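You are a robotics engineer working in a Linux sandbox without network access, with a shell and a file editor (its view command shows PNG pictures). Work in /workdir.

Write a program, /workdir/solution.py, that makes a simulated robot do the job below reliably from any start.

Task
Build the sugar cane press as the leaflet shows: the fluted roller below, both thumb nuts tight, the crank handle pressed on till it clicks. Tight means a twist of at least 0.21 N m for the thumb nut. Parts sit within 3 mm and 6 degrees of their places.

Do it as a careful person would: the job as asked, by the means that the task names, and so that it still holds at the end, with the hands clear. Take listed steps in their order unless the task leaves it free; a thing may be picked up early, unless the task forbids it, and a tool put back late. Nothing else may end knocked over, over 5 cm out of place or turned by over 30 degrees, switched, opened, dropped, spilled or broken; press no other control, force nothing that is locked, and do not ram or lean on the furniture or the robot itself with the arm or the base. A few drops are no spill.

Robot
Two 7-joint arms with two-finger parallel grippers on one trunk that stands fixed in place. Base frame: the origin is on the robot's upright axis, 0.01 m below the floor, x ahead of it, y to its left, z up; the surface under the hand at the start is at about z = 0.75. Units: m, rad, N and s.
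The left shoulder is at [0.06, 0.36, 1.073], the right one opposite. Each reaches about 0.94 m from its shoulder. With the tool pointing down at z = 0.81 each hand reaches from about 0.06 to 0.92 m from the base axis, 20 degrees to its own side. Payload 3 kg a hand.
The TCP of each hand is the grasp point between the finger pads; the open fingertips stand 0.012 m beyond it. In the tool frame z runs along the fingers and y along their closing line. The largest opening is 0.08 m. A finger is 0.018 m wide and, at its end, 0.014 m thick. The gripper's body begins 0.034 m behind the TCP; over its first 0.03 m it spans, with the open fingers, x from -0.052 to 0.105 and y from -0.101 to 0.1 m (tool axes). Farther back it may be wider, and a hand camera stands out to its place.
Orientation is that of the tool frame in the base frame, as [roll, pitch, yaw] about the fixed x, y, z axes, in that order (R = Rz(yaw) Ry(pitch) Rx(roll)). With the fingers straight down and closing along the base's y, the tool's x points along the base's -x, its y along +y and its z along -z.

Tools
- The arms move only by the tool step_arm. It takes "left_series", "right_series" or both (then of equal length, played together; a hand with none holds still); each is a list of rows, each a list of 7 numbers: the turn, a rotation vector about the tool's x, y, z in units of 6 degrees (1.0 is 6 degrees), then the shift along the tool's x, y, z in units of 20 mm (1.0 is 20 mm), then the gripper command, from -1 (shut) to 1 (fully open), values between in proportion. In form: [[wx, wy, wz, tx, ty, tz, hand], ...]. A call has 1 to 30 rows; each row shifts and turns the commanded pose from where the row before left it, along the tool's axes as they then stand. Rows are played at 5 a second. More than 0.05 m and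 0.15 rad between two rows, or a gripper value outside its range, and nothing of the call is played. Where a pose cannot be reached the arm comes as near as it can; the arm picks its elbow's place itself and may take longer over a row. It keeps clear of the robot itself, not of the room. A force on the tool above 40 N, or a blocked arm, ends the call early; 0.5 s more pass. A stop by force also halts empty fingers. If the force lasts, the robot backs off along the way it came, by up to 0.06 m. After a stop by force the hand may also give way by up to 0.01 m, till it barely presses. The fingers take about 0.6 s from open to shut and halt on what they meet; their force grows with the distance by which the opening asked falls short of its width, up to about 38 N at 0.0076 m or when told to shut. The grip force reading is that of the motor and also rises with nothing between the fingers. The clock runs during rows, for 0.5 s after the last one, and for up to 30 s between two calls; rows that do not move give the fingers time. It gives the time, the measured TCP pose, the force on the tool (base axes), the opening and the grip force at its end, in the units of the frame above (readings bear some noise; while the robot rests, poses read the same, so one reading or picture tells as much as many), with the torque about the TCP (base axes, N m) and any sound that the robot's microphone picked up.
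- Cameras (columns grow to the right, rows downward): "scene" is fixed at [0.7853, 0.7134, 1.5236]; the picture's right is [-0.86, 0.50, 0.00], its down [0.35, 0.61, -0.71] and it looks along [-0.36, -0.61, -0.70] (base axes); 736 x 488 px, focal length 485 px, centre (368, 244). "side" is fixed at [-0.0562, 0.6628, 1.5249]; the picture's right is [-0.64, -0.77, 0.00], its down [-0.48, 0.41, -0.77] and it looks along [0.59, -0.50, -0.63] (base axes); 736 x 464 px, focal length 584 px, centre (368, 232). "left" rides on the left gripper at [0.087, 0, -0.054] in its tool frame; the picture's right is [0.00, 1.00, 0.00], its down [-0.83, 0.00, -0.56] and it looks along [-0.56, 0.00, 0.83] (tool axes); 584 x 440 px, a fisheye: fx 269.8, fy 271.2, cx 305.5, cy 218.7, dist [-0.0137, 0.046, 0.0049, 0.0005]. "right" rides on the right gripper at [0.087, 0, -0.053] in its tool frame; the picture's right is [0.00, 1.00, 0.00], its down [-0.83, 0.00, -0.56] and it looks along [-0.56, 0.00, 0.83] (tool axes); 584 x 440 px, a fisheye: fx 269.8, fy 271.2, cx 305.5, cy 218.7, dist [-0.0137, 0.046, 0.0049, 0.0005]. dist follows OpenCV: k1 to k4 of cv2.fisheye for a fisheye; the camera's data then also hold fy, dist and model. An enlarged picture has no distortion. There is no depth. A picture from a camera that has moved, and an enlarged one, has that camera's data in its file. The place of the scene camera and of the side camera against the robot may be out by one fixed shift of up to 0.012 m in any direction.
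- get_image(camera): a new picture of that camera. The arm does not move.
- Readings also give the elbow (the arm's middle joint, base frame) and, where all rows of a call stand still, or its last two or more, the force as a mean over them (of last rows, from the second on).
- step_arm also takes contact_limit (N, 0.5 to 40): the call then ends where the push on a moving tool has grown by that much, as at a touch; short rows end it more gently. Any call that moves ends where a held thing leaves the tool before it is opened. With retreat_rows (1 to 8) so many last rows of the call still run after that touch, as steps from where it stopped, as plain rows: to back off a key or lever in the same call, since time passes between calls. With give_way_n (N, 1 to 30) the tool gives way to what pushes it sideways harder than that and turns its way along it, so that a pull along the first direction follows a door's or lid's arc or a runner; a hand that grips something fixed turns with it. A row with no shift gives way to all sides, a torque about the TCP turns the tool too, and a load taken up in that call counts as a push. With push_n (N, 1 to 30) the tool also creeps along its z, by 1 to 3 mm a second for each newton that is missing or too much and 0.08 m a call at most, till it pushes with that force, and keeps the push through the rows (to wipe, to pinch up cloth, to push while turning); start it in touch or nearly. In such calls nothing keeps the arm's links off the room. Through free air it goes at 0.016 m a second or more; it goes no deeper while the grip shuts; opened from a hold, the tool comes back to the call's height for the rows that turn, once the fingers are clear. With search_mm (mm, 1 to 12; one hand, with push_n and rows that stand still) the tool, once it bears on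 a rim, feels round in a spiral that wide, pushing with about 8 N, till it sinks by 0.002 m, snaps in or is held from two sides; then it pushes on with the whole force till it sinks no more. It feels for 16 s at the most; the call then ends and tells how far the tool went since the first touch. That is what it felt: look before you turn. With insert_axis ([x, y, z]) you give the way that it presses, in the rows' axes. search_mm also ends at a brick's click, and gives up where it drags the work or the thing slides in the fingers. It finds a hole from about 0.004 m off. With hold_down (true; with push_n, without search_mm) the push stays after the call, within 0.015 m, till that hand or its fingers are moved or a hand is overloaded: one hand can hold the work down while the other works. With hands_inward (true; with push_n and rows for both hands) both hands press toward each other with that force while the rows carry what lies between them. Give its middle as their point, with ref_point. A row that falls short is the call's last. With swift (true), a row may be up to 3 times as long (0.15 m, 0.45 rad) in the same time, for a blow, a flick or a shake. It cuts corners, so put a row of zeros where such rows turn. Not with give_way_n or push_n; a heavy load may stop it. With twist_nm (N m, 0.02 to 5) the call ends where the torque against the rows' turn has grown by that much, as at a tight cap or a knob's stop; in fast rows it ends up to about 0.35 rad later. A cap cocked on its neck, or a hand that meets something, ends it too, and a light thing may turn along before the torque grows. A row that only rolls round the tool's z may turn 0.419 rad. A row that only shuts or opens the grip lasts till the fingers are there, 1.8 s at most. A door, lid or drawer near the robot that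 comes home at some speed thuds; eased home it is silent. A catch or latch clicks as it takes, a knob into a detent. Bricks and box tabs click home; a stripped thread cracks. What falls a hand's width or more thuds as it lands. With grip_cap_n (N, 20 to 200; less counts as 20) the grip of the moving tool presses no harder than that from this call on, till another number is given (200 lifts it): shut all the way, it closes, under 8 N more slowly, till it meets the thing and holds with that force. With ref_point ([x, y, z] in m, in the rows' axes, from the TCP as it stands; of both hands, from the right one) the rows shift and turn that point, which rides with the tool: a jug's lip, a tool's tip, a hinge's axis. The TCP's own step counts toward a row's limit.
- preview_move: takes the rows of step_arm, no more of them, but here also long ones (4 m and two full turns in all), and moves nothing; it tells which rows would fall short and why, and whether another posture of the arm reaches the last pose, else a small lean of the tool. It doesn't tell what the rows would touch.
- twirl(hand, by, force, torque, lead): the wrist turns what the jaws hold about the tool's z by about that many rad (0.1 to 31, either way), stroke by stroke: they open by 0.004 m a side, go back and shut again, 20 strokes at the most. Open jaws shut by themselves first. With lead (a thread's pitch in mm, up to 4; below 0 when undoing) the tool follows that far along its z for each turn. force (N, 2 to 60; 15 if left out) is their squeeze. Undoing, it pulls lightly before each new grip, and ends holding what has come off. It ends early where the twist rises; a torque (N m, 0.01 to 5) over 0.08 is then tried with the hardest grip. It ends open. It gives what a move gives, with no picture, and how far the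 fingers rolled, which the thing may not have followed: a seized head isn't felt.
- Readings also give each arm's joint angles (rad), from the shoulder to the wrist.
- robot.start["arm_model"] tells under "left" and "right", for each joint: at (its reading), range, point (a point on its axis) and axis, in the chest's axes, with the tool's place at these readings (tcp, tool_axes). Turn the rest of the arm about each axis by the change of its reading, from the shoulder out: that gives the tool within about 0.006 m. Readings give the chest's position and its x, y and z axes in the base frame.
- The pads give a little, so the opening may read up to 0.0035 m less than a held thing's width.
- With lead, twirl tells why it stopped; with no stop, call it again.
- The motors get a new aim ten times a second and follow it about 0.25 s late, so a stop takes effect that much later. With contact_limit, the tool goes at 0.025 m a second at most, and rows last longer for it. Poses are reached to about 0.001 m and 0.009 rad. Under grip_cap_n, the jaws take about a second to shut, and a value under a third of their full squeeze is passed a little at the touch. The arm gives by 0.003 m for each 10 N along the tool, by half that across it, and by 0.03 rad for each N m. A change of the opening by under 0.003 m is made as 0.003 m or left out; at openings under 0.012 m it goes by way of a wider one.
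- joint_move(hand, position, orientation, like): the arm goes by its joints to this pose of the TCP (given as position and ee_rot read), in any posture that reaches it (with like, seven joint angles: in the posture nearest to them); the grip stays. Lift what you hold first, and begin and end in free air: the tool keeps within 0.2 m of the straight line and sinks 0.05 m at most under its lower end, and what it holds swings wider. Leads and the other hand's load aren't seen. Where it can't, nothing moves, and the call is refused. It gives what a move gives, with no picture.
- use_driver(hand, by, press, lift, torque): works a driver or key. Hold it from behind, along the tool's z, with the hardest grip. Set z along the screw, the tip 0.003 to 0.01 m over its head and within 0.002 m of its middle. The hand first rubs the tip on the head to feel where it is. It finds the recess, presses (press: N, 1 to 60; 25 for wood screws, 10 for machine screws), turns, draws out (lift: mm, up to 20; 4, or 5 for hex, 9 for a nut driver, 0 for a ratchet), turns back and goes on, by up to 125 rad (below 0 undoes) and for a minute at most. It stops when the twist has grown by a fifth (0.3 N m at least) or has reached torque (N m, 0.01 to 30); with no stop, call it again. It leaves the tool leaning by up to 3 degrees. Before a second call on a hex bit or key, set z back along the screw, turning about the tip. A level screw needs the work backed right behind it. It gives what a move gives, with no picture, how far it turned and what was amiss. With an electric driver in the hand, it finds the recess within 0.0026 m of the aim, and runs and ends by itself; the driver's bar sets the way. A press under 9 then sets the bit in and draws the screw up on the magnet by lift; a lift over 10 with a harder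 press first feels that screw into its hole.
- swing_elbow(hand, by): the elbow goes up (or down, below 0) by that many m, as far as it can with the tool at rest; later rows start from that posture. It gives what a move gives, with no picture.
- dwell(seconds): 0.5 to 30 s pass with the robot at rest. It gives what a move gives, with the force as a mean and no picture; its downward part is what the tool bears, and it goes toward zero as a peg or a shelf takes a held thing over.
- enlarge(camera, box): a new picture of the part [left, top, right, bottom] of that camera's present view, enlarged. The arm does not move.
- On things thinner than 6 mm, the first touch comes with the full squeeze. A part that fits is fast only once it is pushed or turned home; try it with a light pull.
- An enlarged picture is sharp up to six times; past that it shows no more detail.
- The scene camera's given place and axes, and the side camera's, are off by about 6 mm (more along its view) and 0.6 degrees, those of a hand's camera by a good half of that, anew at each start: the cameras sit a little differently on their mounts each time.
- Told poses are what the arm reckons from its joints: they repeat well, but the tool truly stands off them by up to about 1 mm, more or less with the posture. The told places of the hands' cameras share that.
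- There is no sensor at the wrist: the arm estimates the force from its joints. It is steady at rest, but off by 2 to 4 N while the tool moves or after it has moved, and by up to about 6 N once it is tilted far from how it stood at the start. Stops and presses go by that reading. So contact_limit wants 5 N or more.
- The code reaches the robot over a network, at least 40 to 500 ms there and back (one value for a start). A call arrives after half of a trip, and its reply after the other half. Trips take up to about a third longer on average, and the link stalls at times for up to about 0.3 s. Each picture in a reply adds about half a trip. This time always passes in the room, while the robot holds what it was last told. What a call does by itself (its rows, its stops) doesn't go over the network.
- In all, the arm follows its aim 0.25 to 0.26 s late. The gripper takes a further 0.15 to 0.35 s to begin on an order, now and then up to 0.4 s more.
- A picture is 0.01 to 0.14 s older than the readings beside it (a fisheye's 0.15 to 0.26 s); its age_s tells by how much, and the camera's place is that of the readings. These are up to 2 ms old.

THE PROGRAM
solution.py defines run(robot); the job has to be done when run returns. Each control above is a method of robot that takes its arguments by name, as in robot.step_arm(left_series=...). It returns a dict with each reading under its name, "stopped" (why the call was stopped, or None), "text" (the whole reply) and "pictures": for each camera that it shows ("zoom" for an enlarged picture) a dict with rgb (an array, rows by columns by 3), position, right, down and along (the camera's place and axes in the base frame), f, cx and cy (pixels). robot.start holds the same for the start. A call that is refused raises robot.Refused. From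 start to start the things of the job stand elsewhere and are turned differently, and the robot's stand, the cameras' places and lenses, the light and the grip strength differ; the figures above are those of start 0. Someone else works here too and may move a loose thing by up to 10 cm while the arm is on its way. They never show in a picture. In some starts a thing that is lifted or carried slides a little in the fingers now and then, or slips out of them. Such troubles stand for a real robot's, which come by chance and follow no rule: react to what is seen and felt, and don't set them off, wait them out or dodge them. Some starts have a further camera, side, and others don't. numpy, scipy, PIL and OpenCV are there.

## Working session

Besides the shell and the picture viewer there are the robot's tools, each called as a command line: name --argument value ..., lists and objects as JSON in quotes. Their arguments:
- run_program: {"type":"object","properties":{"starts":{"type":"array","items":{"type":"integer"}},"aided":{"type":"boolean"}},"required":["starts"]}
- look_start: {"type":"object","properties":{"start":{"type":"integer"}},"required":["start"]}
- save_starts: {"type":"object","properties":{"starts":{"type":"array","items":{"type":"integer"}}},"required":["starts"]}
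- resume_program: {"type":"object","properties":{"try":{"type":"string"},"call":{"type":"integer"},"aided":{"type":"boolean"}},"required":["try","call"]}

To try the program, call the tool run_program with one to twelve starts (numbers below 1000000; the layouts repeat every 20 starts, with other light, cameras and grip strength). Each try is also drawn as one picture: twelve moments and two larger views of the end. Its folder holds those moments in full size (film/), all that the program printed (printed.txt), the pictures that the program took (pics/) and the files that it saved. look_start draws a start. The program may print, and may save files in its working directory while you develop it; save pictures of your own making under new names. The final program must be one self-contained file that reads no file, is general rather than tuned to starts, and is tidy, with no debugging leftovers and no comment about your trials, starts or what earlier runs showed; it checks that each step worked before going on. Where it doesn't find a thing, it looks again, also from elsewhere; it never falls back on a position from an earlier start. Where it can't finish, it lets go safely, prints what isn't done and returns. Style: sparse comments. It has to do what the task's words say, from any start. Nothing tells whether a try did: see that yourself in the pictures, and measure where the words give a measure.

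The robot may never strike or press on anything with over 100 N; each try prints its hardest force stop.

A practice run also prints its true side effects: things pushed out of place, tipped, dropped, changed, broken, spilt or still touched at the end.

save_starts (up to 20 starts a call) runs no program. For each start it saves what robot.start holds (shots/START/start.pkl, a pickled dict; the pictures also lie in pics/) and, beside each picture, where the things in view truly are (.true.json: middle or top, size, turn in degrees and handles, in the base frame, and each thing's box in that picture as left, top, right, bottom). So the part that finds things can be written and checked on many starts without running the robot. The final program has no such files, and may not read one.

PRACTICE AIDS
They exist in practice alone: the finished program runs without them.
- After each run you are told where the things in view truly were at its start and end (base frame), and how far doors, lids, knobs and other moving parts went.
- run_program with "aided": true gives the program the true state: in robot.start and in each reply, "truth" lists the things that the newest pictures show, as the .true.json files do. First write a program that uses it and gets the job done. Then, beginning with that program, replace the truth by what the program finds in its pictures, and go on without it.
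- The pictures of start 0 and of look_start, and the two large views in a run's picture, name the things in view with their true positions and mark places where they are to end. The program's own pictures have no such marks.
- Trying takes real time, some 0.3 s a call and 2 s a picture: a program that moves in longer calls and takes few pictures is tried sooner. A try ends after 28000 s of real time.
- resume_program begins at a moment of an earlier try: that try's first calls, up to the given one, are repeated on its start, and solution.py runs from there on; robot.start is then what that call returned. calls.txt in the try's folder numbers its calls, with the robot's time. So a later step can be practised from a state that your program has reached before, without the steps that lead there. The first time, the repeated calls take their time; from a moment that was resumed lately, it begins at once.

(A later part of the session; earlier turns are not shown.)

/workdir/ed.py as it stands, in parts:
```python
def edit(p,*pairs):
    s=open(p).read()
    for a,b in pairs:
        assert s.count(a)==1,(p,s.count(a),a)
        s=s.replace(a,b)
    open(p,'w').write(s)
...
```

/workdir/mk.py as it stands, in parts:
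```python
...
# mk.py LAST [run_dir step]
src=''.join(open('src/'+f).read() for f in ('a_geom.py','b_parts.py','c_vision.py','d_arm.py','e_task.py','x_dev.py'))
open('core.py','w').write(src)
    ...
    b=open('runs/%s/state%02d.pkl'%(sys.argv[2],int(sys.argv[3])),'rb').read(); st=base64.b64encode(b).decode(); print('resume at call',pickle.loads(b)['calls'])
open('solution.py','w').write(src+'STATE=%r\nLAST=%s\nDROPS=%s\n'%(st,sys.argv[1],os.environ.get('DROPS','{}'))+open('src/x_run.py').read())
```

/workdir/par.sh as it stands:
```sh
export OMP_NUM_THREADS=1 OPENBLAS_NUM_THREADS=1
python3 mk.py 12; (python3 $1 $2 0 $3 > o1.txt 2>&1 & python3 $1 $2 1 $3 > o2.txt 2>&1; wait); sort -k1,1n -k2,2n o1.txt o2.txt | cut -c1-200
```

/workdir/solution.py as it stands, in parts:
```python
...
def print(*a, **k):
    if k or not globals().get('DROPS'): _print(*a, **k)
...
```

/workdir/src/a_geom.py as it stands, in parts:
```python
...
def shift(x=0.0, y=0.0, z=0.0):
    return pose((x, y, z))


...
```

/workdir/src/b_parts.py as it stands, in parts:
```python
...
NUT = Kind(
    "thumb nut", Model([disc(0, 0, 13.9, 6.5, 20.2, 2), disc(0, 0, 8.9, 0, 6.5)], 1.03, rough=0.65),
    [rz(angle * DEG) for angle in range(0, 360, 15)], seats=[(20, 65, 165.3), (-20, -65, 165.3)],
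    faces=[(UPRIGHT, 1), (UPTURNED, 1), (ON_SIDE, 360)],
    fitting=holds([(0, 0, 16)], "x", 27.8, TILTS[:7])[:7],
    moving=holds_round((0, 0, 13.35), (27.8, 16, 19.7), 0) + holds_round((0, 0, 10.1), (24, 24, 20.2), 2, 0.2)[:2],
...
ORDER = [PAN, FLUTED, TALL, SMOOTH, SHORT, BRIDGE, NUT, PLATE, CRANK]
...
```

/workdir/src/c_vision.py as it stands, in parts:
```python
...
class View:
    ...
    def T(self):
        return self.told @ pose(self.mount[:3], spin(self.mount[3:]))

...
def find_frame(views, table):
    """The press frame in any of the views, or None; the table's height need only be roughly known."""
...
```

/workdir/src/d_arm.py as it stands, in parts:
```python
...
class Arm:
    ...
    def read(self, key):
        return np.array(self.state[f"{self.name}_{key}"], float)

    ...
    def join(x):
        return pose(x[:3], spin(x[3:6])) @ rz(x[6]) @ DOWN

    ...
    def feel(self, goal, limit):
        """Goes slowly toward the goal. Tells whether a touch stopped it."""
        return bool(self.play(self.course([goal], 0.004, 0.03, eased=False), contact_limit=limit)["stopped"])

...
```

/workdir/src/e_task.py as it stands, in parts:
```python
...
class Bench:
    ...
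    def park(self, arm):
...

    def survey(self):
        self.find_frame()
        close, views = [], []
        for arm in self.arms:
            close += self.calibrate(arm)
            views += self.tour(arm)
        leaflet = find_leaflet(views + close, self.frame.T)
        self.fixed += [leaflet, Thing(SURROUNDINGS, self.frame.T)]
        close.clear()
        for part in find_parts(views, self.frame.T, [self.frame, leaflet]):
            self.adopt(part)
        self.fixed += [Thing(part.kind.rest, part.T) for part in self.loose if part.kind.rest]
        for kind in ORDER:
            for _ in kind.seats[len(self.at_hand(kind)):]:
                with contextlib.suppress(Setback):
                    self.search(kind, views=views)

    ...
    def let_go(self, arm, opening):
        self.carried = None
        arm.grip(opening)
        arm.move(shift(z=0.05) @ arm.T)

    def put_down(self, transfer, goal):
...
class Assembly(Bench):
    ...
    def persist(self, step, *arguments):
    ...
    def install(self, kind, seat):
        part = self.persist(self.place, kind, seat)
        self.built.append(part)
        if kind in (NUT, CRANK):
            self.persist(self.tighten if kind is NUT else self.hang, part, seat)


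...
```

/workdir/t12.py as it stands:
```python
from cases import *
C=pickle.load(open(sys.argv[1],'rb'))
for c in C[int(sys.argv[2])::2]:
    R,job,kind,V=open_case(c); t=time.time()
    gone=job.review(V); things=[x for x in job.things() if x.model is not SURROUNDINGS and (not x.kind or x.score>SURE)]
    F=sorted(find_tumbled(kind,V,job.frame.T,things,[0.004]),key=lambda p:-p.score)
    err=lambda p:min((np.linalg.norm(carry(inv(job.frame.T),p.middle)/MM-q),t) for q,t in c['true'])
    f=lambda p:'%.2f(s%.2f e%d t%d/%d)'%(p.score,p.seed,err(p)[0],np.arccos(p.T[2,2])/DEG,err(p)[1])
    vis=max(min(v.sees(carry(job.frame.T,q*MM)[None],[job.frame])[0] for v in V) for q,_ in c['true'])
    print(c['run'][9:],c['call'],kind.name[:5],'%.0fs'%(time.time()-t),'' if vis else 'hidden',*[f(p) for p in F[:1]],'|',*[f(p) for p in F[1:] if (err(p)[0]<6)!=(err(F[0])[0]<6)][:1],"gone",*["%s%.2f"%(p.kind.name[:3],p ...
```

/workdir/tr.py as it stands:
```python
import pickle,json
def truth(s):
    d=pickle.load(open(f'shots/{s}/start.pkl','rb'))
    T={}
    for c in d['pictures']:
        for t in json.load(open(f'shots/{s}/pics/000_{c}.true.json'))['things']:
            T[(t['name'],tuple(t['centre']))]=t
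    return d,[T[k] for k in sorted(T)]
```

```bash
cd /workdir && sed -n 400,800p src/e_task.py
```

```text
            if onward and np.isfinite(onward.cost):
                found.append(Transfer(arm, hold, goal, 0 * UP, onward.cost, onward=onward))
        return found

    def transfers(self, part, endings):
        """Ways of picking the part up for one of the endings, the best first."""
        holds = list(dict.fromkeys(way.hold for way in endings))
        picks = [[part.T @ S @ hold.G for S in part.kind.symmetries] for hold in holds]
        costs = self.effort(picks) if holds else None

        @functools.cache
        def approach(h, s):
            """The cost of the tight spots on the way to a grasp, the side to come from, and the opening."""
            T = picks[h][s]
            for n, opening in enumerate((holds[h].wide, holds[h].loose)):
                room = self.hand_clearance(T, opening, None)
                sides = [UP, unit(UP - T[:3, 2]), -T[:3, 2], unit(-T[:3, 2] * (2, 2, 1))] if room >= 2.2 * MM else []
                for k, away in enumerate(sides):
                    way = (self.hand_clearance(pose(d * away) @ T, opening, None) for d in (0.015, 0.035, 0.06, 0.09))
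                    least = min(room, *way)
                    if least >= 2.2 * MM:
                        return 0.1 * (8 - least / MM + k + 6 * n), away, opening
            return None, None, None

        queue = [(way.cost + cost, False, k, holds.index(way.hold), s) for k, way in enumerate(endings)
                 for s, cost in enumerate(costs[self.arms.index(way.arm), holds.index(way.hold)]) if np.isfinite(cost)]
        heapq.heapify(queue)
        while queue:
            cost, checked, k, h, s = heapq.heappop(queue)
            extra, away, opening = approach(h, s)
            if checked:
                yield dataclasses.replace(endings[k], cost=cost, part=part, S=part.kind.symmetries[s],
                                          away=away, opening=opening, held=inv(holds[h].G))
            elif away is not None:
                heapq.heappush(queue, (cost + extra, True, k, h, s))

    def first_in_reach(self, choices):
        """The cheapest of the transfers that the arms' own preview agrees to."""
        refused = list(self.shunned)
        for transfer in heapq.merge(*choices, key=lambda way: way.cost):
            arm, ends = transfer.arm, (transfer.grasp, transfer.goal @ transfer.hold.G)
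            if len(refused) >= 10:
                break
            if any(arm is other and np.less(apart(T, bad), (0.02, 0.3)).all() for other, bad in refused for T in ends):
                continue
            note("  plan", arm.name, "stop" * transfer.stopover, "cost %.2f" % transfer.cost, "width", transfer.hold.width, *((arm.split(T) * np.r_[UNITS, 1 / DEG]).round() for T in ends))  #dev
            self.make_way(arm)
            near = pose(0.09 * transfer.away) @ ends[0]
            there = [*self.route(arm, arm.T, near), ends[0]]
            onward = [*self.route(arm, near, pose(transfer.back) @ ends[1], transfer.load), ends[1]]
            if arm.reaches(there + onward):
                return transfer
            refused.append((arm, ends[arm.reaches(there)]))
        return None

    def sighting(self, part, views, reach):
        """The part as the views show it within reach of where it lay."""
        steps = grid(x=(reach, 0.0015), y=(reach, 0.0015), rz=(6 * DEG, 2 * DEG))
        T = sweep(part.model, part.T, views, steps, 0.002, self.screens(part))
        return likeness(part.kind, T, views, self.screens(part), part.usual, ON_TABLE if part.usual else STANDING)

    def lose(self, part, why="isn't where it was seen"):
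        self.loose.remove(part)
        self.missed.append(part)
        return Setback(f"the {part.kind.name} {why}", part)

    def pick(self, transfer):
        """Looks at the part from two sides and takes it."""
        arm, part, hold, views = transfer.arm, transfer.part, transfer.hold, []
        arm.opening = 0.08
        for first in (True, False):
            T = pose(0.09 * transfer.away) @ transfer.grasp
            if first:
                sides = [T @ shift(y=0.04), T @ shift(y=-0.04), T]
                cramped = [9 * (self.hand_clearance(side, 0.08, None) < 0.008) for side in sides[:2]]
                self.travel(arm, sides[np.argmin(arm.postures(sides)[1] + [*cramped, 5])])
            else:
                close = pose(0.055 * transfer.away) @ transfer.grasp
                arm.move(*[T, close][:1 + (self.hand_clearance(close, 0.08, None) >= 4 * MM)], stride=0.02)
            views.append(arm.view(part.points(5), 0.015))
            seen = self.sighting(part, views[-1:], 0.009)
            note("  sighted", round(seen.score, 2), offset(part.T, seen.T) * UNITS)  #dev
            snap("pick", views[-1], seen)  #dev
            if seen.score < max(0.3, (0.48 if first else 0.4) - 0.07 * self.misses(part)):
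                raise self.lose(part)
            views = views[-1:] if np.linalg.norm(seen.middle - part.middle) > 2 * MM else views
            part.T = seen.T
        part.T = fit(part.model, part.T, views, STANDING, 0.002, self.screens(part))[0]
        grasp = transfer.grasp
        if self.hand_clearance(grasp, transfer.opening, part) < MM:
            raise Setback(f"no room to take the {part.kind.name} this way")
        arm.grip(transfer.opening)
        arm.move(pose(0.04 * transfer.away) @ grasp)
        arm.feel(grasp, 9)
        if apart(arm.T, grasp)[0] < 3.5 * MM:
            arm.grip(0.0)
        note("  gripped", offset(grasp, arm.T) * UNITS, "width %.1f" % (arm.width / MM), arm.read("finger_force"))  #dev
        if not hold.fits(arm.width):
            arm.grip(transfer.opening)
            arm.move(pose(0.09 * transfer.away) @ grasp, stride=0.02)
            raise self.lose(part)
        self.loose.remove(part)
        held = inv(arm.T) @ part.T @ transfer.S
        transfer.held, self.carried = shift(y=-(held @ hold.G)[1, 3]) @ held, transfer
        if transfer.away is not UP:
            arm.move(pose(0.09 * transfer.away) @ arm.T, stride=0.015)

    def see_in_hand(self, transfer, views):
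        """Updates the held part's pose in the hand; it may have slid or swung between the pads."""
        arm, model, screens = transfer.arm, transfer.part.model, self.screens()
        axes = arm.T[:3, :3]
        best = fit(model, transfer.T, views, GRIPPED, 0.002, screens, axes)
        steps = grid(x=(0.008, MM), z=(0.008, MM), ry=(14 * DEG, 2 * DEG)) @ in_axes(axes).T
        slid = fit(model, sweep(model, transfer.T, views, steps, 0.0015, screens, arm.T[:3, 3]), views, GRIPPED, 0.002, screens, axes)
        note("  in hand", round(best[1], 2), offset(transfer.held, inv(arm.T) @ best[0]) * UNITS, "SLID" if slid[1] > best[1] + 0.06 else "", round(slid[1], 2), offset(transfer.held, inv(arm.T) @ slid[0]) * UNITS)  #dev
        T, score, _ = slid if slid[1] > best[1] + 0.06 else best
        if score < 0.35:
            for v in views: snap("bad", v, Thing(model, T))  #dev
            raise Setback(f"the {transfer.part.kind.name} isn't seen in the hand")
        transfer.held = inv(arm.T) @ T

    def let_go(self, arm, opening):
        self.carried = None
        arm.grip(opening)
        arm.move(shift(z=0.05) @ arm.T)

    def put_down(self, transfer, goal):
        arm, part = transfer.arm, transfer.part
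        self.bring(transfer, shift(z=0.03) @ goal)
        with contextlib.suppress(Setback):
            self.see_in_hand(transfer, [arm.view(carry(arm.T, transfer.load), 0.02)])
        above = shift(z=0.03) @ goal @ inv(transfer.held)
        if not arm.feel(above, 9) and part.kind is PLATE:
            arm.settle(above, transfer.held[None, :3, 3], 0.4 * MM)
        arm.feel(shift(z=-0.033) @ arm.T, 7)
        note("  put down", offset(goal, transfer.T) * UNITS)  #dev
        part.T, part.usual = goal, part.usual and not transfer.stopover
        self.loose.append(part)
        self.let_go(arm, transfer.opening)

    def hand_over(self, giving):
        taking, part = giving.onward, giving.part
        giver, taker = giving.arm, taking.arm
        self.bring(giving, giving.goal)
        self.see_in_hand(giving, [giver.view(carry(giver.T, giving.load), 0.02)])
        T = taker.frame @ inv(giver.frame) @ giving.T @ taking.S
        taker.opening = 0.04
        taker.move(T @ taking.hold.G @ shift(z=-0.12), T @ taking.hold.G @ shift(z=-0.04))
        seen, score, _ = fit(part.model, T, [taker.view(carry(T, part.model.point[::5]), 0.02)], ANCHORED, 0.004,
                             [hand_screen(giver.T, giver.width)])
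        note("  handover", round(score, 2), offset(T, seen) * UNITS)  #dev
        T = seen if score > 0.5 else T
        taker.grip(taking.hold.wide)
        if not taker.feel(T @ taking.hold.G, 9):
            taker.grip(0.0)
        note("  taken", taker.width, taker.force, giver.force)  #dev
        if not taking.hold.fits(taker.width):
            taker.grip(taking.hold.wide)
            taker.move(taker.T @ shift(z=-0.12))
            self.park(taker)
            raise Setback(f"the {part.kind.name} couldn't be handed over")
        taking.held, self.carried = inv(taker.T) @ T, taking
        part.T, taking.S = pose(next(self.free_spots(part), part.middle), self.frame.T[:3, :3]), UPRIGHT
        giver.grip(giving.opening)
        giver.move(giver.T @ shift(z=-0.02), giver.T @ shift(z=-0.1), stride=0.02)
        self.park(giver)
        return taking

    def plans(self, parts, endings):
        """Choices of transfers: straight to the seat, by the other hand, by the table, and clearing a neighbour away."""
        yield [self.transfers(part, endings) for part in parts]
        yield [self.transfers(part, self.handovers(part, endings)) for part in parts]
        yield [self.transfers(part, self.stopovers(part, endings)) for part in parts]
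        gaps = {other: other.distance(parts[0].points(5), 0.07) for other in self.loose if other is not parts[0]}
        for other in sorted(gaps, key=gaps.get):
            if gaps[other] < 0.07:
                yield [self.transfers(other, self.stopovers(other, self.endings(other.kind, other.kind.seats[-1])))]

    def fetch(self, kind, seat):
        """Picks up a part so that it can go into the seat, taking a new grip on the way where needed."""
        for _ in range(7):
            if not self.at_hand(kind):
                self.search(kind, next((part.middle for part in self.loose if part.kind is kind), None))
            parts = self.at_hand(kind)
            transfer = next(filter(None, map(self.first_in_reach, self.plans(parts, self.endings(kind, seat)))), None)
            self.shunned = [(transfer.arm, transfer.grasp)] if transfer else []
            if not transfer:
                dump(self, 100 + DEV["calls"])  #dev
                raise self.lose(parts[0], "can't be taken as it seems to lie")
            self.pick(transfer)
            if transfer.onward:
                return self.hand_over(transfer)
            if not transfer.stopover:
                return transfer
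            self.put_down(transfer, transfer.goal)
        raise Setback(f"no grip takes the {kind.name} to its seat")


class Assembly(Bench):
    def line_up(self, transfer, seat):
        """Sees the held part and the frame in the same pictures. Gives the seat's pose."""
        arm, points = transfer.arm, carry(transfer.arm.T, transfer.load)
        views = [arm.view(points, 0.02), arm.view(np.vstack([points, self.frame.points(20)]), 0.01)]
        self.see_in_hand(transfer, views)
        part = Thing(transfer.part.model, transfer.T)
        frame, score, _ = fit(FRAME, arm.frame, views, ANCHORED, 0.003, [part, *self.built])
        note("  frame", round(score, 2), offset(arm.frame @ seat, frame @ seat) * UNITS)  #dev
        for v in views: snap("line", v, part, Thing(FRAME, frame))  #dev
        return (frame if score > 0.4 else arm.frame) @ seat

    def insert(self, transfer, seat):
        """Lines the held part up and feels it into its guides. Gives the seat's pose."""
        arm, kind = transfer.arm, transfer.part.kind
        out, (far, near) = self.way_out(kind), kind.stages
        self.bring(transfer, pose(far * out) @ arm.frame @ seat)
        points = kind.model.point
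        marks = [[0, 0, 0], [0, -0.015, 0]] if kind is CRANK else points[points[:, 2] < 2 * MM][::7]
        goal = self.line_up(transfer, seat)
        arm.settle(pose(far * out) @ goal @ inv(transfer.held), carry(transfer.held, marks), 1.2 * MM, out)
        if arm.feel(pose((near - far) * out) @ arm.T, 9):
            arm.move(pose(0.004 * out) @ arm.T)
        for aside in (0, 0, 0.8 * MM, -0.8 * MM):
            goal = self.line_up(transfer, seat)
            tool = pose(aside * unit(np.cross(arm.T[:3, 1], out))) @ goal @ inv(transfer.held)
            room, short = self.release_room(self.frame.T @ seat @ inv(transfer.held), transfer.hold.loose, None, kind.short)
            if room < 0:
                raise Setback(f"the {kind.name} has shifted too far in the hand")
            arm.settle(pose(near * out) @ tool, carry(transfer.held, marks), kind.play, out)
            note("  settled", show(inv(goal) @ transfer.T), arm.force)  #dev
            end = pose(((short or -3 * MM) - (transfer.T - goal)[:3, 3] @ out) * out) @ arm.T
            for _ in range(3):
                arm.feel(end, 8)
                gap = (transfer.T - goal)[:3, 3] @ out
                note("  lowered", show(inv(goal) @ transfer.T), arm.force, "wanted", round(short / MM))  #dev
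                if gap < (kind.short if kind is NUT else short) + 2.5 * MM or gap > near - 9 * MM:
                    break
            if gap < kind.short + 2.5 * MM:
                return goal
            arm.move(pose((near - gap) * out) @ arm.T)
        raise Setback(f"the {kind.name} doesn't go in")

    def click_on(self, transfer, goal):
        """Presses the crank on till it snaps, then draws it back so that the roller sits midway."""
        arm, out = transfer.arm, self.way_out(CRANK)
        for force in (12, 19, 25, 30):
            reply = arm.play([arm.T] * 12, push_n=force, insert_axis=[*map(float, -out @ arm.T[:3, :3])])
            note("  pushed", force, show(inv(goal) @ transfer.T), arm.force)  #dev
            if clicked(reply):
                for _ in range(10):
                    depth, push = (goal - transfer.T)[:3, 3] @ out, arm.force @ out
                    if depth > 0.6 * MM and push > -3:
                        arm.play([pose((depth + max(push - 3, 0) * 0.3 * MM) * out) @ arm.T], pause=2)
                        note("  drawn back", show(inv(goal) @ transfer.T), arm.force)  #dev
                return
        raise Setback("the crank handle didn't click")

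    def seating(self, arm, part, seat):
        """How far the part sits from its seat, as a nudge in the press's axes, seen from above."""
        arm.opening = 0.08
        arm.rise(max(arm.T[2, 3] + 0.002, self.table + 0.21))
        home, screens = arm.frame @ seat, self.screens(part)
        views = [arm.view(carry(home, part.model.point[::5]), 0.025)]
        home = fit(FRAME, arm.frame, views, ANCHORED / 2, 0.003, [Thing(part.model, home), *screens[1:]])[0] @ seat
        T, score, _ = fit(part.model, home, views, RESTING, 0.003, screens)
        high = sweep(part.model, shift(z=0.018) @ home, views, grid(z=(0.015, MM)), MM, screens)
        high, rival, _ = fit(part.model, high, views, GUIDED, 0.002, screens)
        note("  seated", round(score, 2), show(inv(home) @ T), "high", round(rival, 2), show(inv(home) @ high))  #dev
        T = high if rival > score + 0.05 else T
        snap("seat", views[0], Thing(part.model, T))  #dev
        if max(score, rival) < 0.4:
            raise Setback(f"the {part.kind.name} isn't in its seat", part)
        return T, home

    def reach_for(self, poses, width, part=None):
        """Takes the hand that best reaches one of the tool poses to 5 cm above it. Gives the arm and the pose."""
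        choices = [(strain + 0.3 * np.linalg.norm(offset(arm.T, T)[:3]), arm, T)
                   for arm in self.arms for strain, T in zip(arm.postures(poses)[1], poses) if np.isfinite(strain)]
        for _, arm, T in sorted(choices, key=lambda choice: choice[0]):
            if self.release_room(T, width, part, 0)[0] >= 2 * MM:
                self.make_way(arm)
                T = arm.frame @ inv(self.frame.T) @ T
                if arm.reaches(self.route(arm, arm.T, T)):
                    arm.opening = width
                    self.travel(arm, shift(z=0.05) @ T)
                    return arm, T
        raise Setback("neither hand reaches the press")

    def tighten(self, nut, seat):
        """Runs the nut down and turns on till it resists with well over the twist asked for."""
        poses = [self.frame.T @ seat @ shift(z=0.016) @ rz(yaw * DEG) @ DOWN for yaw in range(0, 360, 30)]
        arm, T = self.reach_for(poses, 0.04, nut)
        seen, home = self.seating(arm, nut, seat)
        T = pose(home[:3, 3] + 0.0145 * UP, T[:3, :3])
        arm.opening = 0.04
        arm.move(shift(z=0.032) @ T)
        arm.settle(shift(z=0.032) @ T, [[0, 0, 0]], 0.3 * MM)
        arm.feel(shift(z=max((seen - home)[2, 3], 0) - 0.0315) @ arm.T, 9)

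        def resists(angle, squeeze, torque):
            reply = arm.call("twirl", hand=arm.name, by=angle, force=squeeze, torque=torque, lead=1.0)
            note("  twirl", torque, reply.get("fingers rolled"), reply.get("strokes"), (arm.T - home)[:3, 3] / MM, arm.force)  #dev
            return "twist" in str(reply["stopped"])

        for _ in range(4):
            if resists(14, 20, 0.25):
                break
            arm.move(shift(z=(arm.T - T)[2, 3]) @ T)
        for torque in (0.36, 0.3, 0.25):
            arm.move(T)
            tight = resists(1.5, 60, torque)
            if tight:
                break
        arm.move(shift(z=0.05) @ arm.T)
        if not tight or apart(*self.seating(arm, nut, seat))[0] > 2.5 * MM:
            raise Setback("the thumb nut isn't tight")

    def hang(self, crank, seat):
        """Brings the crank's handle straight down between the closing fingers."""
        crank.T = self.frame.T @ seat @ ry(90 * DEG)
        poses = [self.frame.T @ seat @ shift(0, -0.055, -0.047) @ rz(90 * DEG) @ ry(-tilt * DEG) @ DOWN for tilt in (22, 30, 38)]
        poses += [self.frame.T @ seat @ shift(0, -0.06, -0.047) @ rz(-90 * DEG) @ ry(tilt * DEG) @ DOWN for tilt in (38, 45)]
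        arm, T = self.reach_for(poses, 0.08)
        arm.feel(T, 9)
        for opening in (0.06, 0.042, 0.025, 0.04):
            arm.grip(opening)
            note("  hang", arm.width, arm.force, offset(T, arm.T) * UNITS)  #dev
        arm.opening = 0.08
        arm.move(arm.T @ shift(z=-0.06))
        views = [arm.view(crank.points(5), 0.025)]
        steps = grid(y=(0.003, MM), ry=(40 * DEG, 2 * DEG)) @ in_axes(self.frame.T[:3, :3]).T
        T = sweep(crank.model, crank.T, views, steps, 0.002, self.screens(crank), crank.T[:3, 3])
        T, score, _ = fit(crank.model, T, views, HINGED, 0.003, self.screens(crank), self.frame.T[:3, :3])
        note("  hung", round(score, 2), offset(crank.T, T) * UNITS)  #dev
        snap("hang", views[0], Thing(crank.model, T))  #dev
        if score < 0.35 or apart(crank.T, T)[1] > 5 * DEG:
            raise Setback("the crank handle doesn't hang straight down")

    def place(self, kind, seat):
        """Takes a loose part of this kind and puts it into the seat."""
        transfer = self.fetch(kind, seat)
        part = Thing(kind.model, transfer.goal, kind)
        try:
            goal = self.insert(transfer, inv(self.frame.T) @ transfer.goal)
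            if kind is CRANK:
                self.click_on(transfer, goal)
        except Dropped: raise  #dev
        except Setback:
            over_seat = np.linalg.norm((transfer.T - transfer.goal)[:2, 3]) < 0.01
            if transfer.holding or kind is CRANK or not over_seat:
                raise
        self.let_go(transfer.arm, 0.06 if kind is CRANK else transfer.hold.loose)
        if kind is not CRANK:
            seen, home = self.seating(transfer.arm, part, seat)
            distance, angle = apart(seen, home)
            if distance > (9 if kind is NUT else 2.3) * MM or angle > 4 * DEG:
                part.T = seen
                self.loose.append(part)
                raise Setback(f"the {kind.name} sits {distance / MM:.1f} mm off")
        return part

    def recover(self, lost):
        """Puts back what is held, clears the hands and finds what was lost."""
        transfer = self.carried
        if transfer and transfer.holding:
            self.put_down(transfer, transfer.part.T @ transfer.S)
        elif transfer:
            lost, self.carried = Thing(transfer.part.model, transfer.T, transfer.part.kind), None
        for arm in self.arms:
            arm.rise(self.table + 0.25)
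            arm.opening = 0.08
            if not lost:
                self.park(arm)
        if lost:
            self.search(lost.kind, lost.middle)

    def persist(self, step, *arguments):
        for tries_left in range(7, -1, -1):
            try:
                if self.carried:
                    raise Setback("a hand isn't free")
                return step(*arguments)
            except Setback as setback:
                note("SETBACK", setback)  #dev
                if DEV.get("drops") is not None and DROPS and tries_left < 4: raise  #dev
                if not tries_left:
                    raise
                print(f"Trying again: {setback}.")
                with contextlib.suppress(Setback):
                    self.recover(setback.lost)

    def install(self, kind, seat):
        part = self.persist(self.place, kind, seat)
        self.built.append(part)
        if kind in (NUT, CRANK):
            self.persist(self.tighten if kind is NUT else self.hang, part, seat)


def clicked(reply):
    return any(word in str(reply.get("heard")) for word in ("snap", "click"))
```

```bash
cd /workdir && sed -i "s/f=lambda p:'%.2f(s%.2f e%d t%d\/%d)'%(p.score,p.seed,/f=lambda p:'%.2f(e%d t%d\/%d)'%(p.score,/" t12.py && cat cases.py dg.py lay.py t9.py && ls runs | tail -30 && timeout 560 bash par.sh t12.py cases30.pkl
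```

```text
from dg import *
STEPS=[(k,s) for k in ORDER for s in k.seats]
def best_hand(R,c):
    job=R.job; best=None
    for h in ('right','left'):
        v=R.view(c,h,0.08); sc=0
        for t in [job.frame,*job.loose]:
            if v.shows(t.points(9)).mean()>0.3: sc+=fit(t.model,t.T,[v],ANCHORED/8,0.001,[x for x in [job.frame] if x is not t])[1]
        if best is None or sc>best[0]: best=(sc,h)
    return best[1]
def collect(pattern,n=2):
    out=[]
    for d in sorted(glob.glob('runs/'+pattern)):
        L=[l.split() for l in open(d+'/log.txt')]
        for i,w in enumerate(L):
            if w[1:2]==['STEP']: step=int(w[2])
            if w[1:2]==['plan']: grasp=np.array(re.findall(r'-?\d+',' '.join(w).split('[')[1])[:2],float)*MM
            if w[1:2]==['CHAOS']:
                R=Run(d[5:],step); c=int(w[0]); cs=[x for x in sorted(R.files) if c<x<c+6*n+2][:n]
                tr=[' '.join(x) for x in L[i:i+7] if x[1:2]==['TRUE']]
                if len(cs)==n and tr and not any(x[1:2]==['carry'] for x in L[i:i+3]):
                    out.append(dict(run=d[5:],step=step,call=c,views=[(x,best_hand(R,x)) for x in cs],grasp=grasp,
                        true=[(np.array(eval(re.search(r'\(.*\)',t)[0])),int(t.split()[-1])) for t in tr]))
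    return out
def open_case(c):
    R,job=load(c['run'],c['step']); kind=STEPS[c['step']][0]
    mine=[p for p in job.loose if p.kind is kind]
    if mine: job.loose.remove(min(mine,key=lambda p:np.linalg.norm(p.middle[:2]-c['grasp'])))
    return R,job,kind,[R.view(x,h,0.08) for x,h in c['views']]
if __name__=='__main__':
    C=collect(sys.argv[1],int(sys.argv[3])); pickle.dump(C,open(sys.argv[2],'wb')); print(len(C))
from offv import *
from why import why
names=lambda t:t.kind.name if t.kind else [k for k,m in MODELS.items() if m is t.model][0]
def load(name,step):
    R=Run(name,step); job=R.job
    job.make_way=lambda arm:None
    for a in job.arms: a.reaches=lambda g:True
    return R,job
def listing(job):
    for t in job.things(): print('  ',names(t),show(t.T),round(t.score,2))
def survey_views(R,close=False):
    log=[l.split() for l in open(R.d+'/log.txt')]; out=[]
    for w in log:
        if len(w)>2 and w[1]=='calibrated':
            cs=sorted(R.files)
            out+=[R.view(c,w[2],0.08) for c in ([c for c in cs if c<=int(w[0])][-4:] if close else [c for c in cs if c>int(w[0])][:4])]
    return out
RUNS=[os.path.basename(os.path.dirname(f)) for f in sorted(glob.glob('runs/0*/state00.pkl')) if int(f[5:8])>=17]
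# layouts from truth, for offline planning
import sys,types,glob
from core import *
import core
from tr import truth
def frames():
    if os.path.exists('frames.pkl'): return pickle.load(open('frames.pkl','rb'))
    out={}
    for s in range(20):
        st,T=truth(s)
        f=sorted(glob.glob(f'runs/01[079]_start{s}/state00.pkl'))
        if f: d=pickle.load(open(f[-1],'rb')); out[s]=(d['fixed'][0][1],d['fixed'][1][1],d['loose']); continue
        z=np.median([t['foot_top_z'][0] for t in T])
        F=find_frame([View(st['pictures'][c],np.zeros(6)) for c in ('scene','side') if c in st['pictures']],z)
        print(s,F and (show(F.T),F.score),len(T))
        if not F: continue
        F=levelled(F.T); F[2,3]=z; L=F@shift(0.29); loose=[]
        for t in T:
            c=np.array(t['centre'])
            if 'leaflet' in t['name'] and 'cane' in t['name']: L=shift(c[0],c[1],z)@rz((t['yaw']+90)*DEG)
            for i,k in enumerate(ORDER):
                if k.name==t['name']:
                    yaw=t['yaw'] if k is CRANK else (t['yaw']+90)%180-90 if k in (FLUTED,SMOOTH) else t['yaw']+90
                    P=rz(yaw*DEG)@k.faces[0][0]; m=carry(P,k.model.middle); loose.append((i,shift(c[0]-m[0],c[1]-m[1],z)@P,0.9,0))
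        out[s]=(F,L,loose)
    pickle.dump(out,open('frames.pkl','wb')); return out
def make(s):
    F,L,loose=frames()[s]; st,_=truth(s)
    job=Assembly(types.SimpleNamespace(start=st)); job.frame=Thing(FRAME,F); job.table=F[2,3]
    job.loose=[Thing(ORDER[k].model,T,ORDER[k],sc,True) for k,T,sc,f in loose]
    job.fixed=[job.frame,Thing(LEAFLET,L),Thing(SURROUNDINGS,F)]+[Thing(p.kind.rest,p.T) for p in job.loose if p.kind.rest]
    job.make_way=lambda arm:None
    for a in job.arms: a.reaches=lambda g:True; a.frame=F
    job.trace=[]
    def search(*a): raise Setback("in sight")
    job.search=search
    def pick(t): job.trace.append(t); job.loose.remove(t.part)
    def put(t,goal): t.part.T=goal; job.loose.append(t.part)
    job.pick,job.put_down,job.hand_over=pick,put,lambda t:job.trace.append(t.onward)
    return job
def step(job,kind,seat):
    job.trace.clear(); t0=time.time()
    goals=[job.frame.T@seat@ry(r*DEG) for r in ((0,20,-20,180,160,200) if kind is CRANK else (0,))]
    try: job.fetch(kind,seat); r=''
    except Setback as e: r='-' if 'in sight' in str(e) else 'FAIL'
    job.built.append(Thing(kind.model,goals[0],kind))
    return kind.name[:2]+':'+r+'>'.join('%s%s%.1f'%(t.arm.name[0].upper(),'(%s)'%t.part.kind.name[:2]*t.stopover,t.cost) for t in job.trace)+(' %ds'%(time.time()-t0) if time.time()-t0>8 else '')
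if __name__=='__main__':
    for s in map(int,sys.argv[1:]):
        if s not in frames(): continue
        job=make(s); print(s,*[step(job,k,seat) for k in ORDER for seat in k.seats],flush=True)
import resource
from dg import *
for name in RUNS[int(sys.argv[1])::2]:
    if '107' in name: continue
    R,job=load(name,0); V=survey_views(R); t=time.time()
    F=find_parts(V,job.frame.T,[(k,0) for k in ORDER],job.fixed[:2]); want={k:len(k.seats) for k in ORDER}; out=[]; extra=[]
    for p in F:
        (out if want[p.kind]>0 else extra).append(p); want[p.kind]-=1
    new=[p for p in out if not any(q.kind is p.kind and np.linalg.norm(q.middle-p.middle)<0.006 for q in job.loose)]
    f=lambda L:['%s %.2f'%(p.kind.name[:5],p.score) for p in L]
    print(name[9:],'%.0fs'%(time.time()-t),'missing',[k.name for k in ORDER if want[k]>0],'low',f(out[-3:]),'extra',f(extra),'new',f(new),resource.getrusage(0).ru_maxrss>>10,flush=True)
021_start102
021_start106
021_start107
021_start109
021_start110
021_start111
021_start113
021_start114
021_start115
021_start116
021_start117
021_start118
022_start110
023_start110
024_start110
025_start110
026_start110
027_start110
028_start110
029_start110
030_start120
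030_start121
030_start123
030_start124
030_start127
030_start128
030_start133
030_start135
030_start136
030_start138
120 65 juice 5s  0.97(e2 t2/4) | 0.64(e10 t4/4) gone
120 422 flute 11s  0.80(e0 t11/78) | 0.36(e55 t2/78) gone
120 864 tall  6s hidden 0.73(e448 t111/0) | gone
121 67 juice 4s  0.55(e26 t3/3) | gone tal0.05
121 225 flute 8s  0.85(e1 t11/100) | 0.52(e93 t17/100) gone thu0.50
121 581 tall  9s  0.80(e1 t0/0) | 0.54(e215 t101/0) gone
121 705 tall  9s  0.80(e1 t59/59) | 0.52(e9 t93/59) gone sho0.48
123 66 juice 4s  0.98(e1 t3/3) | 0.26(e92 t55/3) gone thu0.55
123 588 flute 8s  0.72(e3 t21/90) | gone
123 899 tall  9s  0.83(e0 t0/0) | 0.76(e191 t96/0) gone
123 962 tall  8s  0.81(e1 t89/90) | 0.69(e71 t78/90) gone
123 1153 smoot 5s  0.51(e99 t13/90) | gone
123 1203 short 7s  0.95(e194 t45/0) | 0.74(e1 t179/180) gone
123 1785 top b 8s  0.83(e0 t0/0) | 0.25(e76 t170/0) gone
124 65 juice 5s  0.84(e1 t2/180) | 0.51(e45 t35/180) gone top0.40 tal0.02
124 690 flute 9s  0.72(e0 t2/90) | gone thu0.12
124 1249 tall  9s  0.76(e0 t0/0) | 0.43(e53 t88/0) gone
124 1439 tall  9s  0.90(e1 t90/90) | 0.41(e89 t102/90) gone
127 65 juice 5s  0.97(e1 t3/5) | gone tal0.29
127 531 flute 9s  0.84(e1 t24/90) | 0.30(e191 t24/90) gone tal0.55
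127 1004 tall  9s  0.86(e0 t90/90) | 0.47(e77 t98/90) gone tal0.55
128 64 juice 4s  0.95(e0 t10/11) | 0.49(e20 t3/11) gone
128 613 tall  9s  0.89(e1 t90/90) | 0.73(e254 t19/90) gone
128 810 smoot 8s  0.80(e1 t5/90) | 0.30(e285 t10/90) gone
128 884 short 10s  0.82(e2 t5/0) | 0.53(e85 t45/0) gone
128 938 short 10s  0.82(e2 t0/0) | 0.50(e7 t23/0) gone
128 991 top b 10s hidden 0.92(e2 t139/139) | 0.72(e16 t40/139) gone thu0.51
133 112 flute 8s  0.74(e1 t13/90) | 0.45(e73 t29/90) gone smo0.46
133 174 tall  6s  0.80(e2 t0/0) | gone
133 354 smoot 6s  0.69(e1 t29/90) | gone
133 418 short 9s  0.77(e1 t0/0) | 0.60(e226 t94/0) gone
133 483 short 9s  0.78(e1 t1/0) | 0.48(e144 t94/0) gone
133 574 top b 11s  0.96(e1 t179/180) | 0.73(e18 t0/180) gone
135 65 juice 4s  0.95(e2 t5/6) | gone tal0.16
135 582 flute 8s  0.77(e2 t18/90) | gone
135 661 tall  9s  0.83(e1 t0/0) | 0.40(e95 t95/0) gone
135 829 smoot 5s  0.73(e1 t4/90) | 0.60(e115 t1/90) gone thu0.18
135 1205 short 10s  0.80(e1 t1/0) | 0.42(e239 t84/0) gone thu0.24
135 1268 short 10s  0.78(e1 t1/0) | 0.47(e164 t33/0) gone
135 1322 top b 10s  0.92(e1 t4/4) | 0.59(e229 t164/4) gone
136 114 flute 13s  0.41(e1 t26/90) | 0.04(e197 t31/90) gone
136 601 tall  9s  0.69(e13 t89/90) | gone
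138 65 juice 5s  0.93(e3 t25/26) | 0.69(e20 t10/26) gone tal0.12
138 625 flute 10s  0.78(e2 t16/90) | 0.43(e91 t20/90) gone sho0.03 thu0.19
138 1466 tall  9s  0.80(e4 t89/90) | 0.61(e7 t89/90) gone
```

```bash
cd /workdir && export OMP_NUM_THREADS=1 OPENBLAS_NUM_THREADS=1; (python3 lay.py 0 2 4 6 8 10 12 14 16 18 > o1.txt 2>&1 & python3 lay.py 1 3 5 7 9 11 13 15 17 19 > o2.txt 2>&1; wait); sort -n o1.txt o2.txt | cut -c1-220
```

```text
0 ju:R0.5 fl:L0.2 ta:R0.4 ta:L1.4 sm:R0.0 sh:R0.4 sh:L0.5 to:R0.3 th:R0.6 th:R0.8 fe:L0.8 cr:L0.3
1 ju:R0.9 fl:R1.0 ta:L0.3 ta:R0.3 sm:R0.3 sh:L0.5 sh:L0.7 to:R0.6 th:R0.8 th:R0.8 fe:L0.7 cr:R1.0
2 ju:R0.8 fl:R0.5 ta:L0.4 ta:L(ta)2.3>R0.3 8s sm:R0.1 sh:R0.4 sh:L0.6 to:R0.3 th:R0.8 th:R0.8 fe:R0.7 cr:L0.5
3 ju:R0.8 fl:R0.5 ta:L0.3 ta:R0.3 sm:R0.3 sh:R0.4 sh:L0.5 to:R0.3 th:R0.8 th:R0.8 fe:L0.7 cr:R0.8
4 ju:R0.7 fl:R0.6 ta:L(ta)2.5>L0.3 14s ta:L(ta)2.6>R0.3 8s sm:R0.2 sh:L0.4 sh:L0.6 to:R0.3 th:R0.6 th:R0.8 fe:R0.7 cr:R0.8
5 ju:L0.9 fl:L0.2 ta:R0.4 ta:R0.3 sm:L0.1 sh:R0.4 sh:R(sh)2.9>R0.4 12s to:L0.7 th:R0.6 th:R0.8 fe:L0.7 cr:L0.7
6 ju:R0.8 fl:L0.2 ta:L0.4 ta:L0.3 sm:L0.3 sh:R0.4 sh:R0.6 to:L0.3 th:R0.5 th:R0.8 fe:L0.7 cr:L(cr)2.9>R0.4 11s
7 ju:R0.7 fl:R0.6 ta:L0.3 ta:R0.3 sm:R0.2 sh:L0.4 sh:R0.6 to:R0.7 th:R0.8 th:R0.8 fe:R0.7 cr:R0.9
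8 ju:L0.7 fl:R0.3 ta:L0.3 ta:R0.3 sm:R0.0 sh:L0.4 sh:L0.8 to:R0.5 th:R0.8 th:R(th)3.1>R0.4 8s fe:L0.7 cr:R0.8
9 ju:R0.3 fl:R0.2 ta:L0.3 ta:R0.3 sm:R0.0 sh:L0.4 sh:R0.4 to:R0.4 th:R0.6 th:R0.8 fe:R0.7 cr:R0.6
10 ju:R0.7 fl:R0.3 ta:L0.3 ta:R0.3 sm:R0.0 sh:R0.4 sh:L0.5 to:R0.3 th:R0.4 th:R0.8 fe:L0.7 cr:R0.8
11 ju:R0.9 fl:R0.7 ta:L0.3 ta:L0.4 sm:R0.2 sh:L0.4 sh:L(sh)2.5>L0.4 10s to:R0.3 th:R0.8 th:R0.8 fe:R0.7 cr:R0.8
12 ju:R0.8 fl:R0.5 ta:L0.5 ta:L0.4 sm:R0.1 sh:R0.4 sh:L0.5 to:R0.3 th:R0.9 th:R1.1 fe:R0.7 cr:R0.9
13 ju:R0.7 fl:R0.6 ta:L0.5 ta:R0.3 sm:R0.1 sh:L0.5 sh:R(sh)2.5>R0.4 10s to:R0.3 th:R0.4 th:R0.8 fe:L0.7 cr:R0.9
14 ju:R0.6 fl:R0.3 ta:L0.3 ta:R0.3 sm:R0.0 sh:L0.4 sh:L0.9 to:R0.3 th:R0.7 th:R0.8 fe:L0.7 cr:R0.7
15 ju:L0.7 fl:R1.5 ta:L0.3 ta:R0.3 sm:R0.5 sh:L0.4 sh:L0.6 to:R0.4 th:R0.7 th:R0.8 fe:R0.7 cr:L1.2
16 ju:R0.8 fl:R0.2 ta:R0.3 ta:R(ta)3.4>R0.3 sm:R0.4 sh:R0.5 sh:R0.5 to:L(to)2.9>R0.3 th:R0.6 th:R0.8 fe:R0.7 cr:R0.5
17 ju:R0.8 fl:R0.9 ta:L0.4 ta:R0.6 sm:R0.3 sh:L0.5 sh:R0.6 to:R0.5 th:R0.6 th:R0.8 fe:R0.7 cr:L0.3
18 ju:R0.6 fl:R0.6 ta:L0.3 ta:L0.4 sm:R0.2 sh:L0.4 sh:R0.6 to:R0.3 th:R0.6 th:R1.5 fe:R0.7 cr:R0.9
19 ju:R0.8 fl:R0.9 ta:L0.4 ta:R0.3 sm:R0.3 sh:R0.5 sh:L0.8 to:R(to)2.3>R0.3 th:R0.6 th:R1.2 fe:R0.7 cr:R1.0
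```

```bash
cd /workdir && export OMP_NUM_THREADS=1 OPENBLAS_NUM_THREADS=1; sed -i 's/find_parts(V,job.frame.T,\[(k,0) for k in ORDER\],job.fixed\[:2\])/find_parts(V,job.frame.T,job.fixed[:2])/' t9.py; (timeout 550 python3 t9.py 0 > o1.txt 2>&1 & timeout 550 python3 t9.py 1 > o2.txt 2>&1; wait); sort -n o1.txt o2.txt | cut -c1-200
```

```text
1 9s missing [] low ['short 0.75', 'smoot 0.69', 'crank 0.65'] extra [] new [] 338
2 8s missing [] low ['short 0.74', 'smoot 0.73', 'tall  0.59'] extra [] new [] 324
3 9s missing [] low ['short 0.78', 'smoot 0.78', 'short 0.77'] extra [] new [] 347
4 8s missing [] low ['smoot 0.76', 'short 0.73', 'short 0.68'] extra ['juice 0.51'] new [] 340
5 8s missing [] low ['crank 0.76', 'short 0.75', 'short 0.67'] extra [] new [] 347
6 8s missing [] low ['tall  0.74', 'short 0.74', 'smoot 0.73'] extra [] new [] 340
7 8s missing [] low ['feed  0.77', 'short 0.77', 'short 0.71'] extra [] new [] 347
8 8s missing [] low ['flute 0.74', 'short 0.71', 'crank 0.64'] extra [] new [] 340
9 8s missing [] low ['short 0.76', 'crank 0.76', 'short 0.74'] extra [] new [] 347
10 8s missing [] low ['smoot 0.74', 'short 0.71', 'short 0.69'] extra ['short 0.51'] new [] 338
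11 8s missing [] low ['smoot 0.76', 'short 0.75', 'short 0.64'] extra [] new [] 347
102 8s missing [] low ['short 0.72', 'flute 0.72', 'smoot 0.59'] extra [] new ['flute 0.72', 'smoot 0.59'] 343
104 8s missing [] low ['smoot 0.76', 'short 0.75', 'tall  0.74'] extra ['juice 0.53'] new [] 341
105 8s missing ['short block'] low ['crank 0.61', 'tall  0.60', 'tall  0.53'] extra [] new [] 347
106 8s missing [] low ['tall  0.71', 'flute 0.71', 'smoot 0.68'] extra [] new [] 347
108 8s missing [] low ['thumb 0.67', 'short 0.60', 'short 0.58'] extra [] new [] 343
109 9s missing [] low ['tall  0.78', 'short 0.65', 'short 0.61'] extra [] new [] 347
110 8s missing [] low ['short 0.74', 'tall  0.72', 'short 0.71'] extra [] new [] 345
111 8s missing [] low ['short 0.73', 'crank 0.73', 'flute 0.72'] extra [] new [] 348
112 8s missing [] low ['flute 0.75', 'short 0.73', 'short 0.66'] extra [] new [] 347
113 9s missing [] low ['flute 0.70', 'smoot 0.67', 'short 0.66'] extra [] new ['flute 0.70', 'smoot 0.67'] 347
114 9s missing [] low ['short 0.68', 'tall  0.68', 'tall  0.53'] extra [] new [] 348
115 8s missing [] low ['flute 0.72', 'smoot 0.69', 'crank 0.68'] extra [] new [] 350
116 8s missing [] low ['tall  0.78', 'short 0.78', 'short 0.72'] extra [] new [] 348
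118 8s missing [] low ['tall  0.75', 'short 0.73', 'smoot 0.71'] extra [] new [] 350
120 8s missing [] low ['smoot 0.71', 'feed  0.71', 'short 0.70'] extra [] new [] 348
121 9s missing [] low ['smoot 0.72', 'short 0.69', 'flute 0.69'] extra [] new [] 350
123 9s missing [] low ['short 0.74', 'tall  0.73', 'smoot 0.73'] extra [] new [] 348
124 8s missing [] low ['feed  0.73', 'smoot 0.72', 'short 0.69'] extra [] new [] 350
127 8s missing [] low ['flute 0.75', 'short 0.70', 'smoot 0.63'] extra [] new [] 348
128 8s missing [] low ['short 0.76', 'feed  0.75', 'tall  0.75'] extra [] new [] 350
133 9s missing [] low ['flute 0.76', 'smoot 0.75', 'short 0.73'] extra [] new [] 348
135 8s missing [] low ['tall  0.76', 'short 0.70', 'short 0.69'] extra [] new [] 350
136 8s missing [] low ['feed  0.72', 'crank 0.67', 'short 0.67'] extra [] new [] 348
138 8s missing [] low ['smoot 0.72', 'tall  0.71', 'crank 0.58'] extra [] new [] 354
```

```bash
cd /workdir && cat ed.py && cat > p1.py <<'EOF'
from ed import *
edit('src/e_task.py',
('''    def survey(self):
        self.find_frame()
''','''    def survey(self):
        self.loose = []
        self.find_frame()
'''),
('''def clicked(reply):
    return any(word in str(reply.get("heard")) for word in ("snap", "click"))''',
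'''def clicked(reply):
    return any(word in str(reply.get("heard")) for word in ("snap", "click"))


def run(robot):
    job = Assembly(robot)
    steps = [(kind, seat) for kind in ORDER for seat in kind.seats]
    try:
        job.persist(job.survey)
        while steps:
            job.install(*steps[0])
            del steps[0]
    except Setback as setback:
        print(f"Giving up: {setback}.")
    finally:
        job.stand_clear()
        print(f"Not done: {', '.join(kind.name for kind, _ in steps)}." if steps else "The press is built.")'''),
('''            self.persist(self.tighten if kind is NUT else self.hang, part, seat)
''','''            self.persist(self.tighten if kind is NUT else self.hang, part, seat)

    def stand_clear(self):
        """Sets down what is held, on the spot if need be, and takes both hands away."""
        transfer = self.carried
        if transfer and transfer.holding:
            with contextlib.suppress(Setback):
                self.put_down(transfer, transfer.part.T @ transfer.S)
        if self.carried and transfer.holding:
            with contextlib.suppress(Setback):
                transfer.arm.feel(shift(z=self.table - transfer.arm.T[2, 3]) @ transfer.arm.T, 7)
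                self.let_go(transfer.arm, transfer.opening)
        for arm in self.arms:
            with contextlib.suppress(Setback):
                self.park(arm)
'''))
EOF
python3 p1.py && cat > final.py <<'EOF'
import re
src=''.join(open('src/'+f).read() for f in ('a_geom.py','b_parts.py','c_vision.py','d_arm.py','e_task.py'))
src=''.join(l for l in src.splitlines(True) if not l.rstrip().endswith('#dev'))
src=re.sub(r'\n+(# -{20})',r'\n\n\n\1',src).rstrip()+'\n'
open('solution.py','w').write(src); print(len(src.splitlines()))
EOF
python3 final.py && python3 -m pyflakes solution.py; python3 mk.py 12; python3 -c "import solution"; mkdir -p src_v4 && cp src/*.py src_v4/
```

```text
def edit(p,*pairs):
    s=open(p).read()
    for a,b in pairs:
        assert s.count(a)==1,(p,s.count(a),a)
        s=s.replace(a,b)
    open(p,'w').write(s)
def block(p,start,end,new):
    s=open(p).read(); assert s.count(start)==1,(s.count(start),start)
    i=s.index(start); j=s.index(end,i+len(start)) if end else len(s)
    open(p,'w').write(s[:i]+new+s[j:])
1872
python3.13: No module named pyflakes
```

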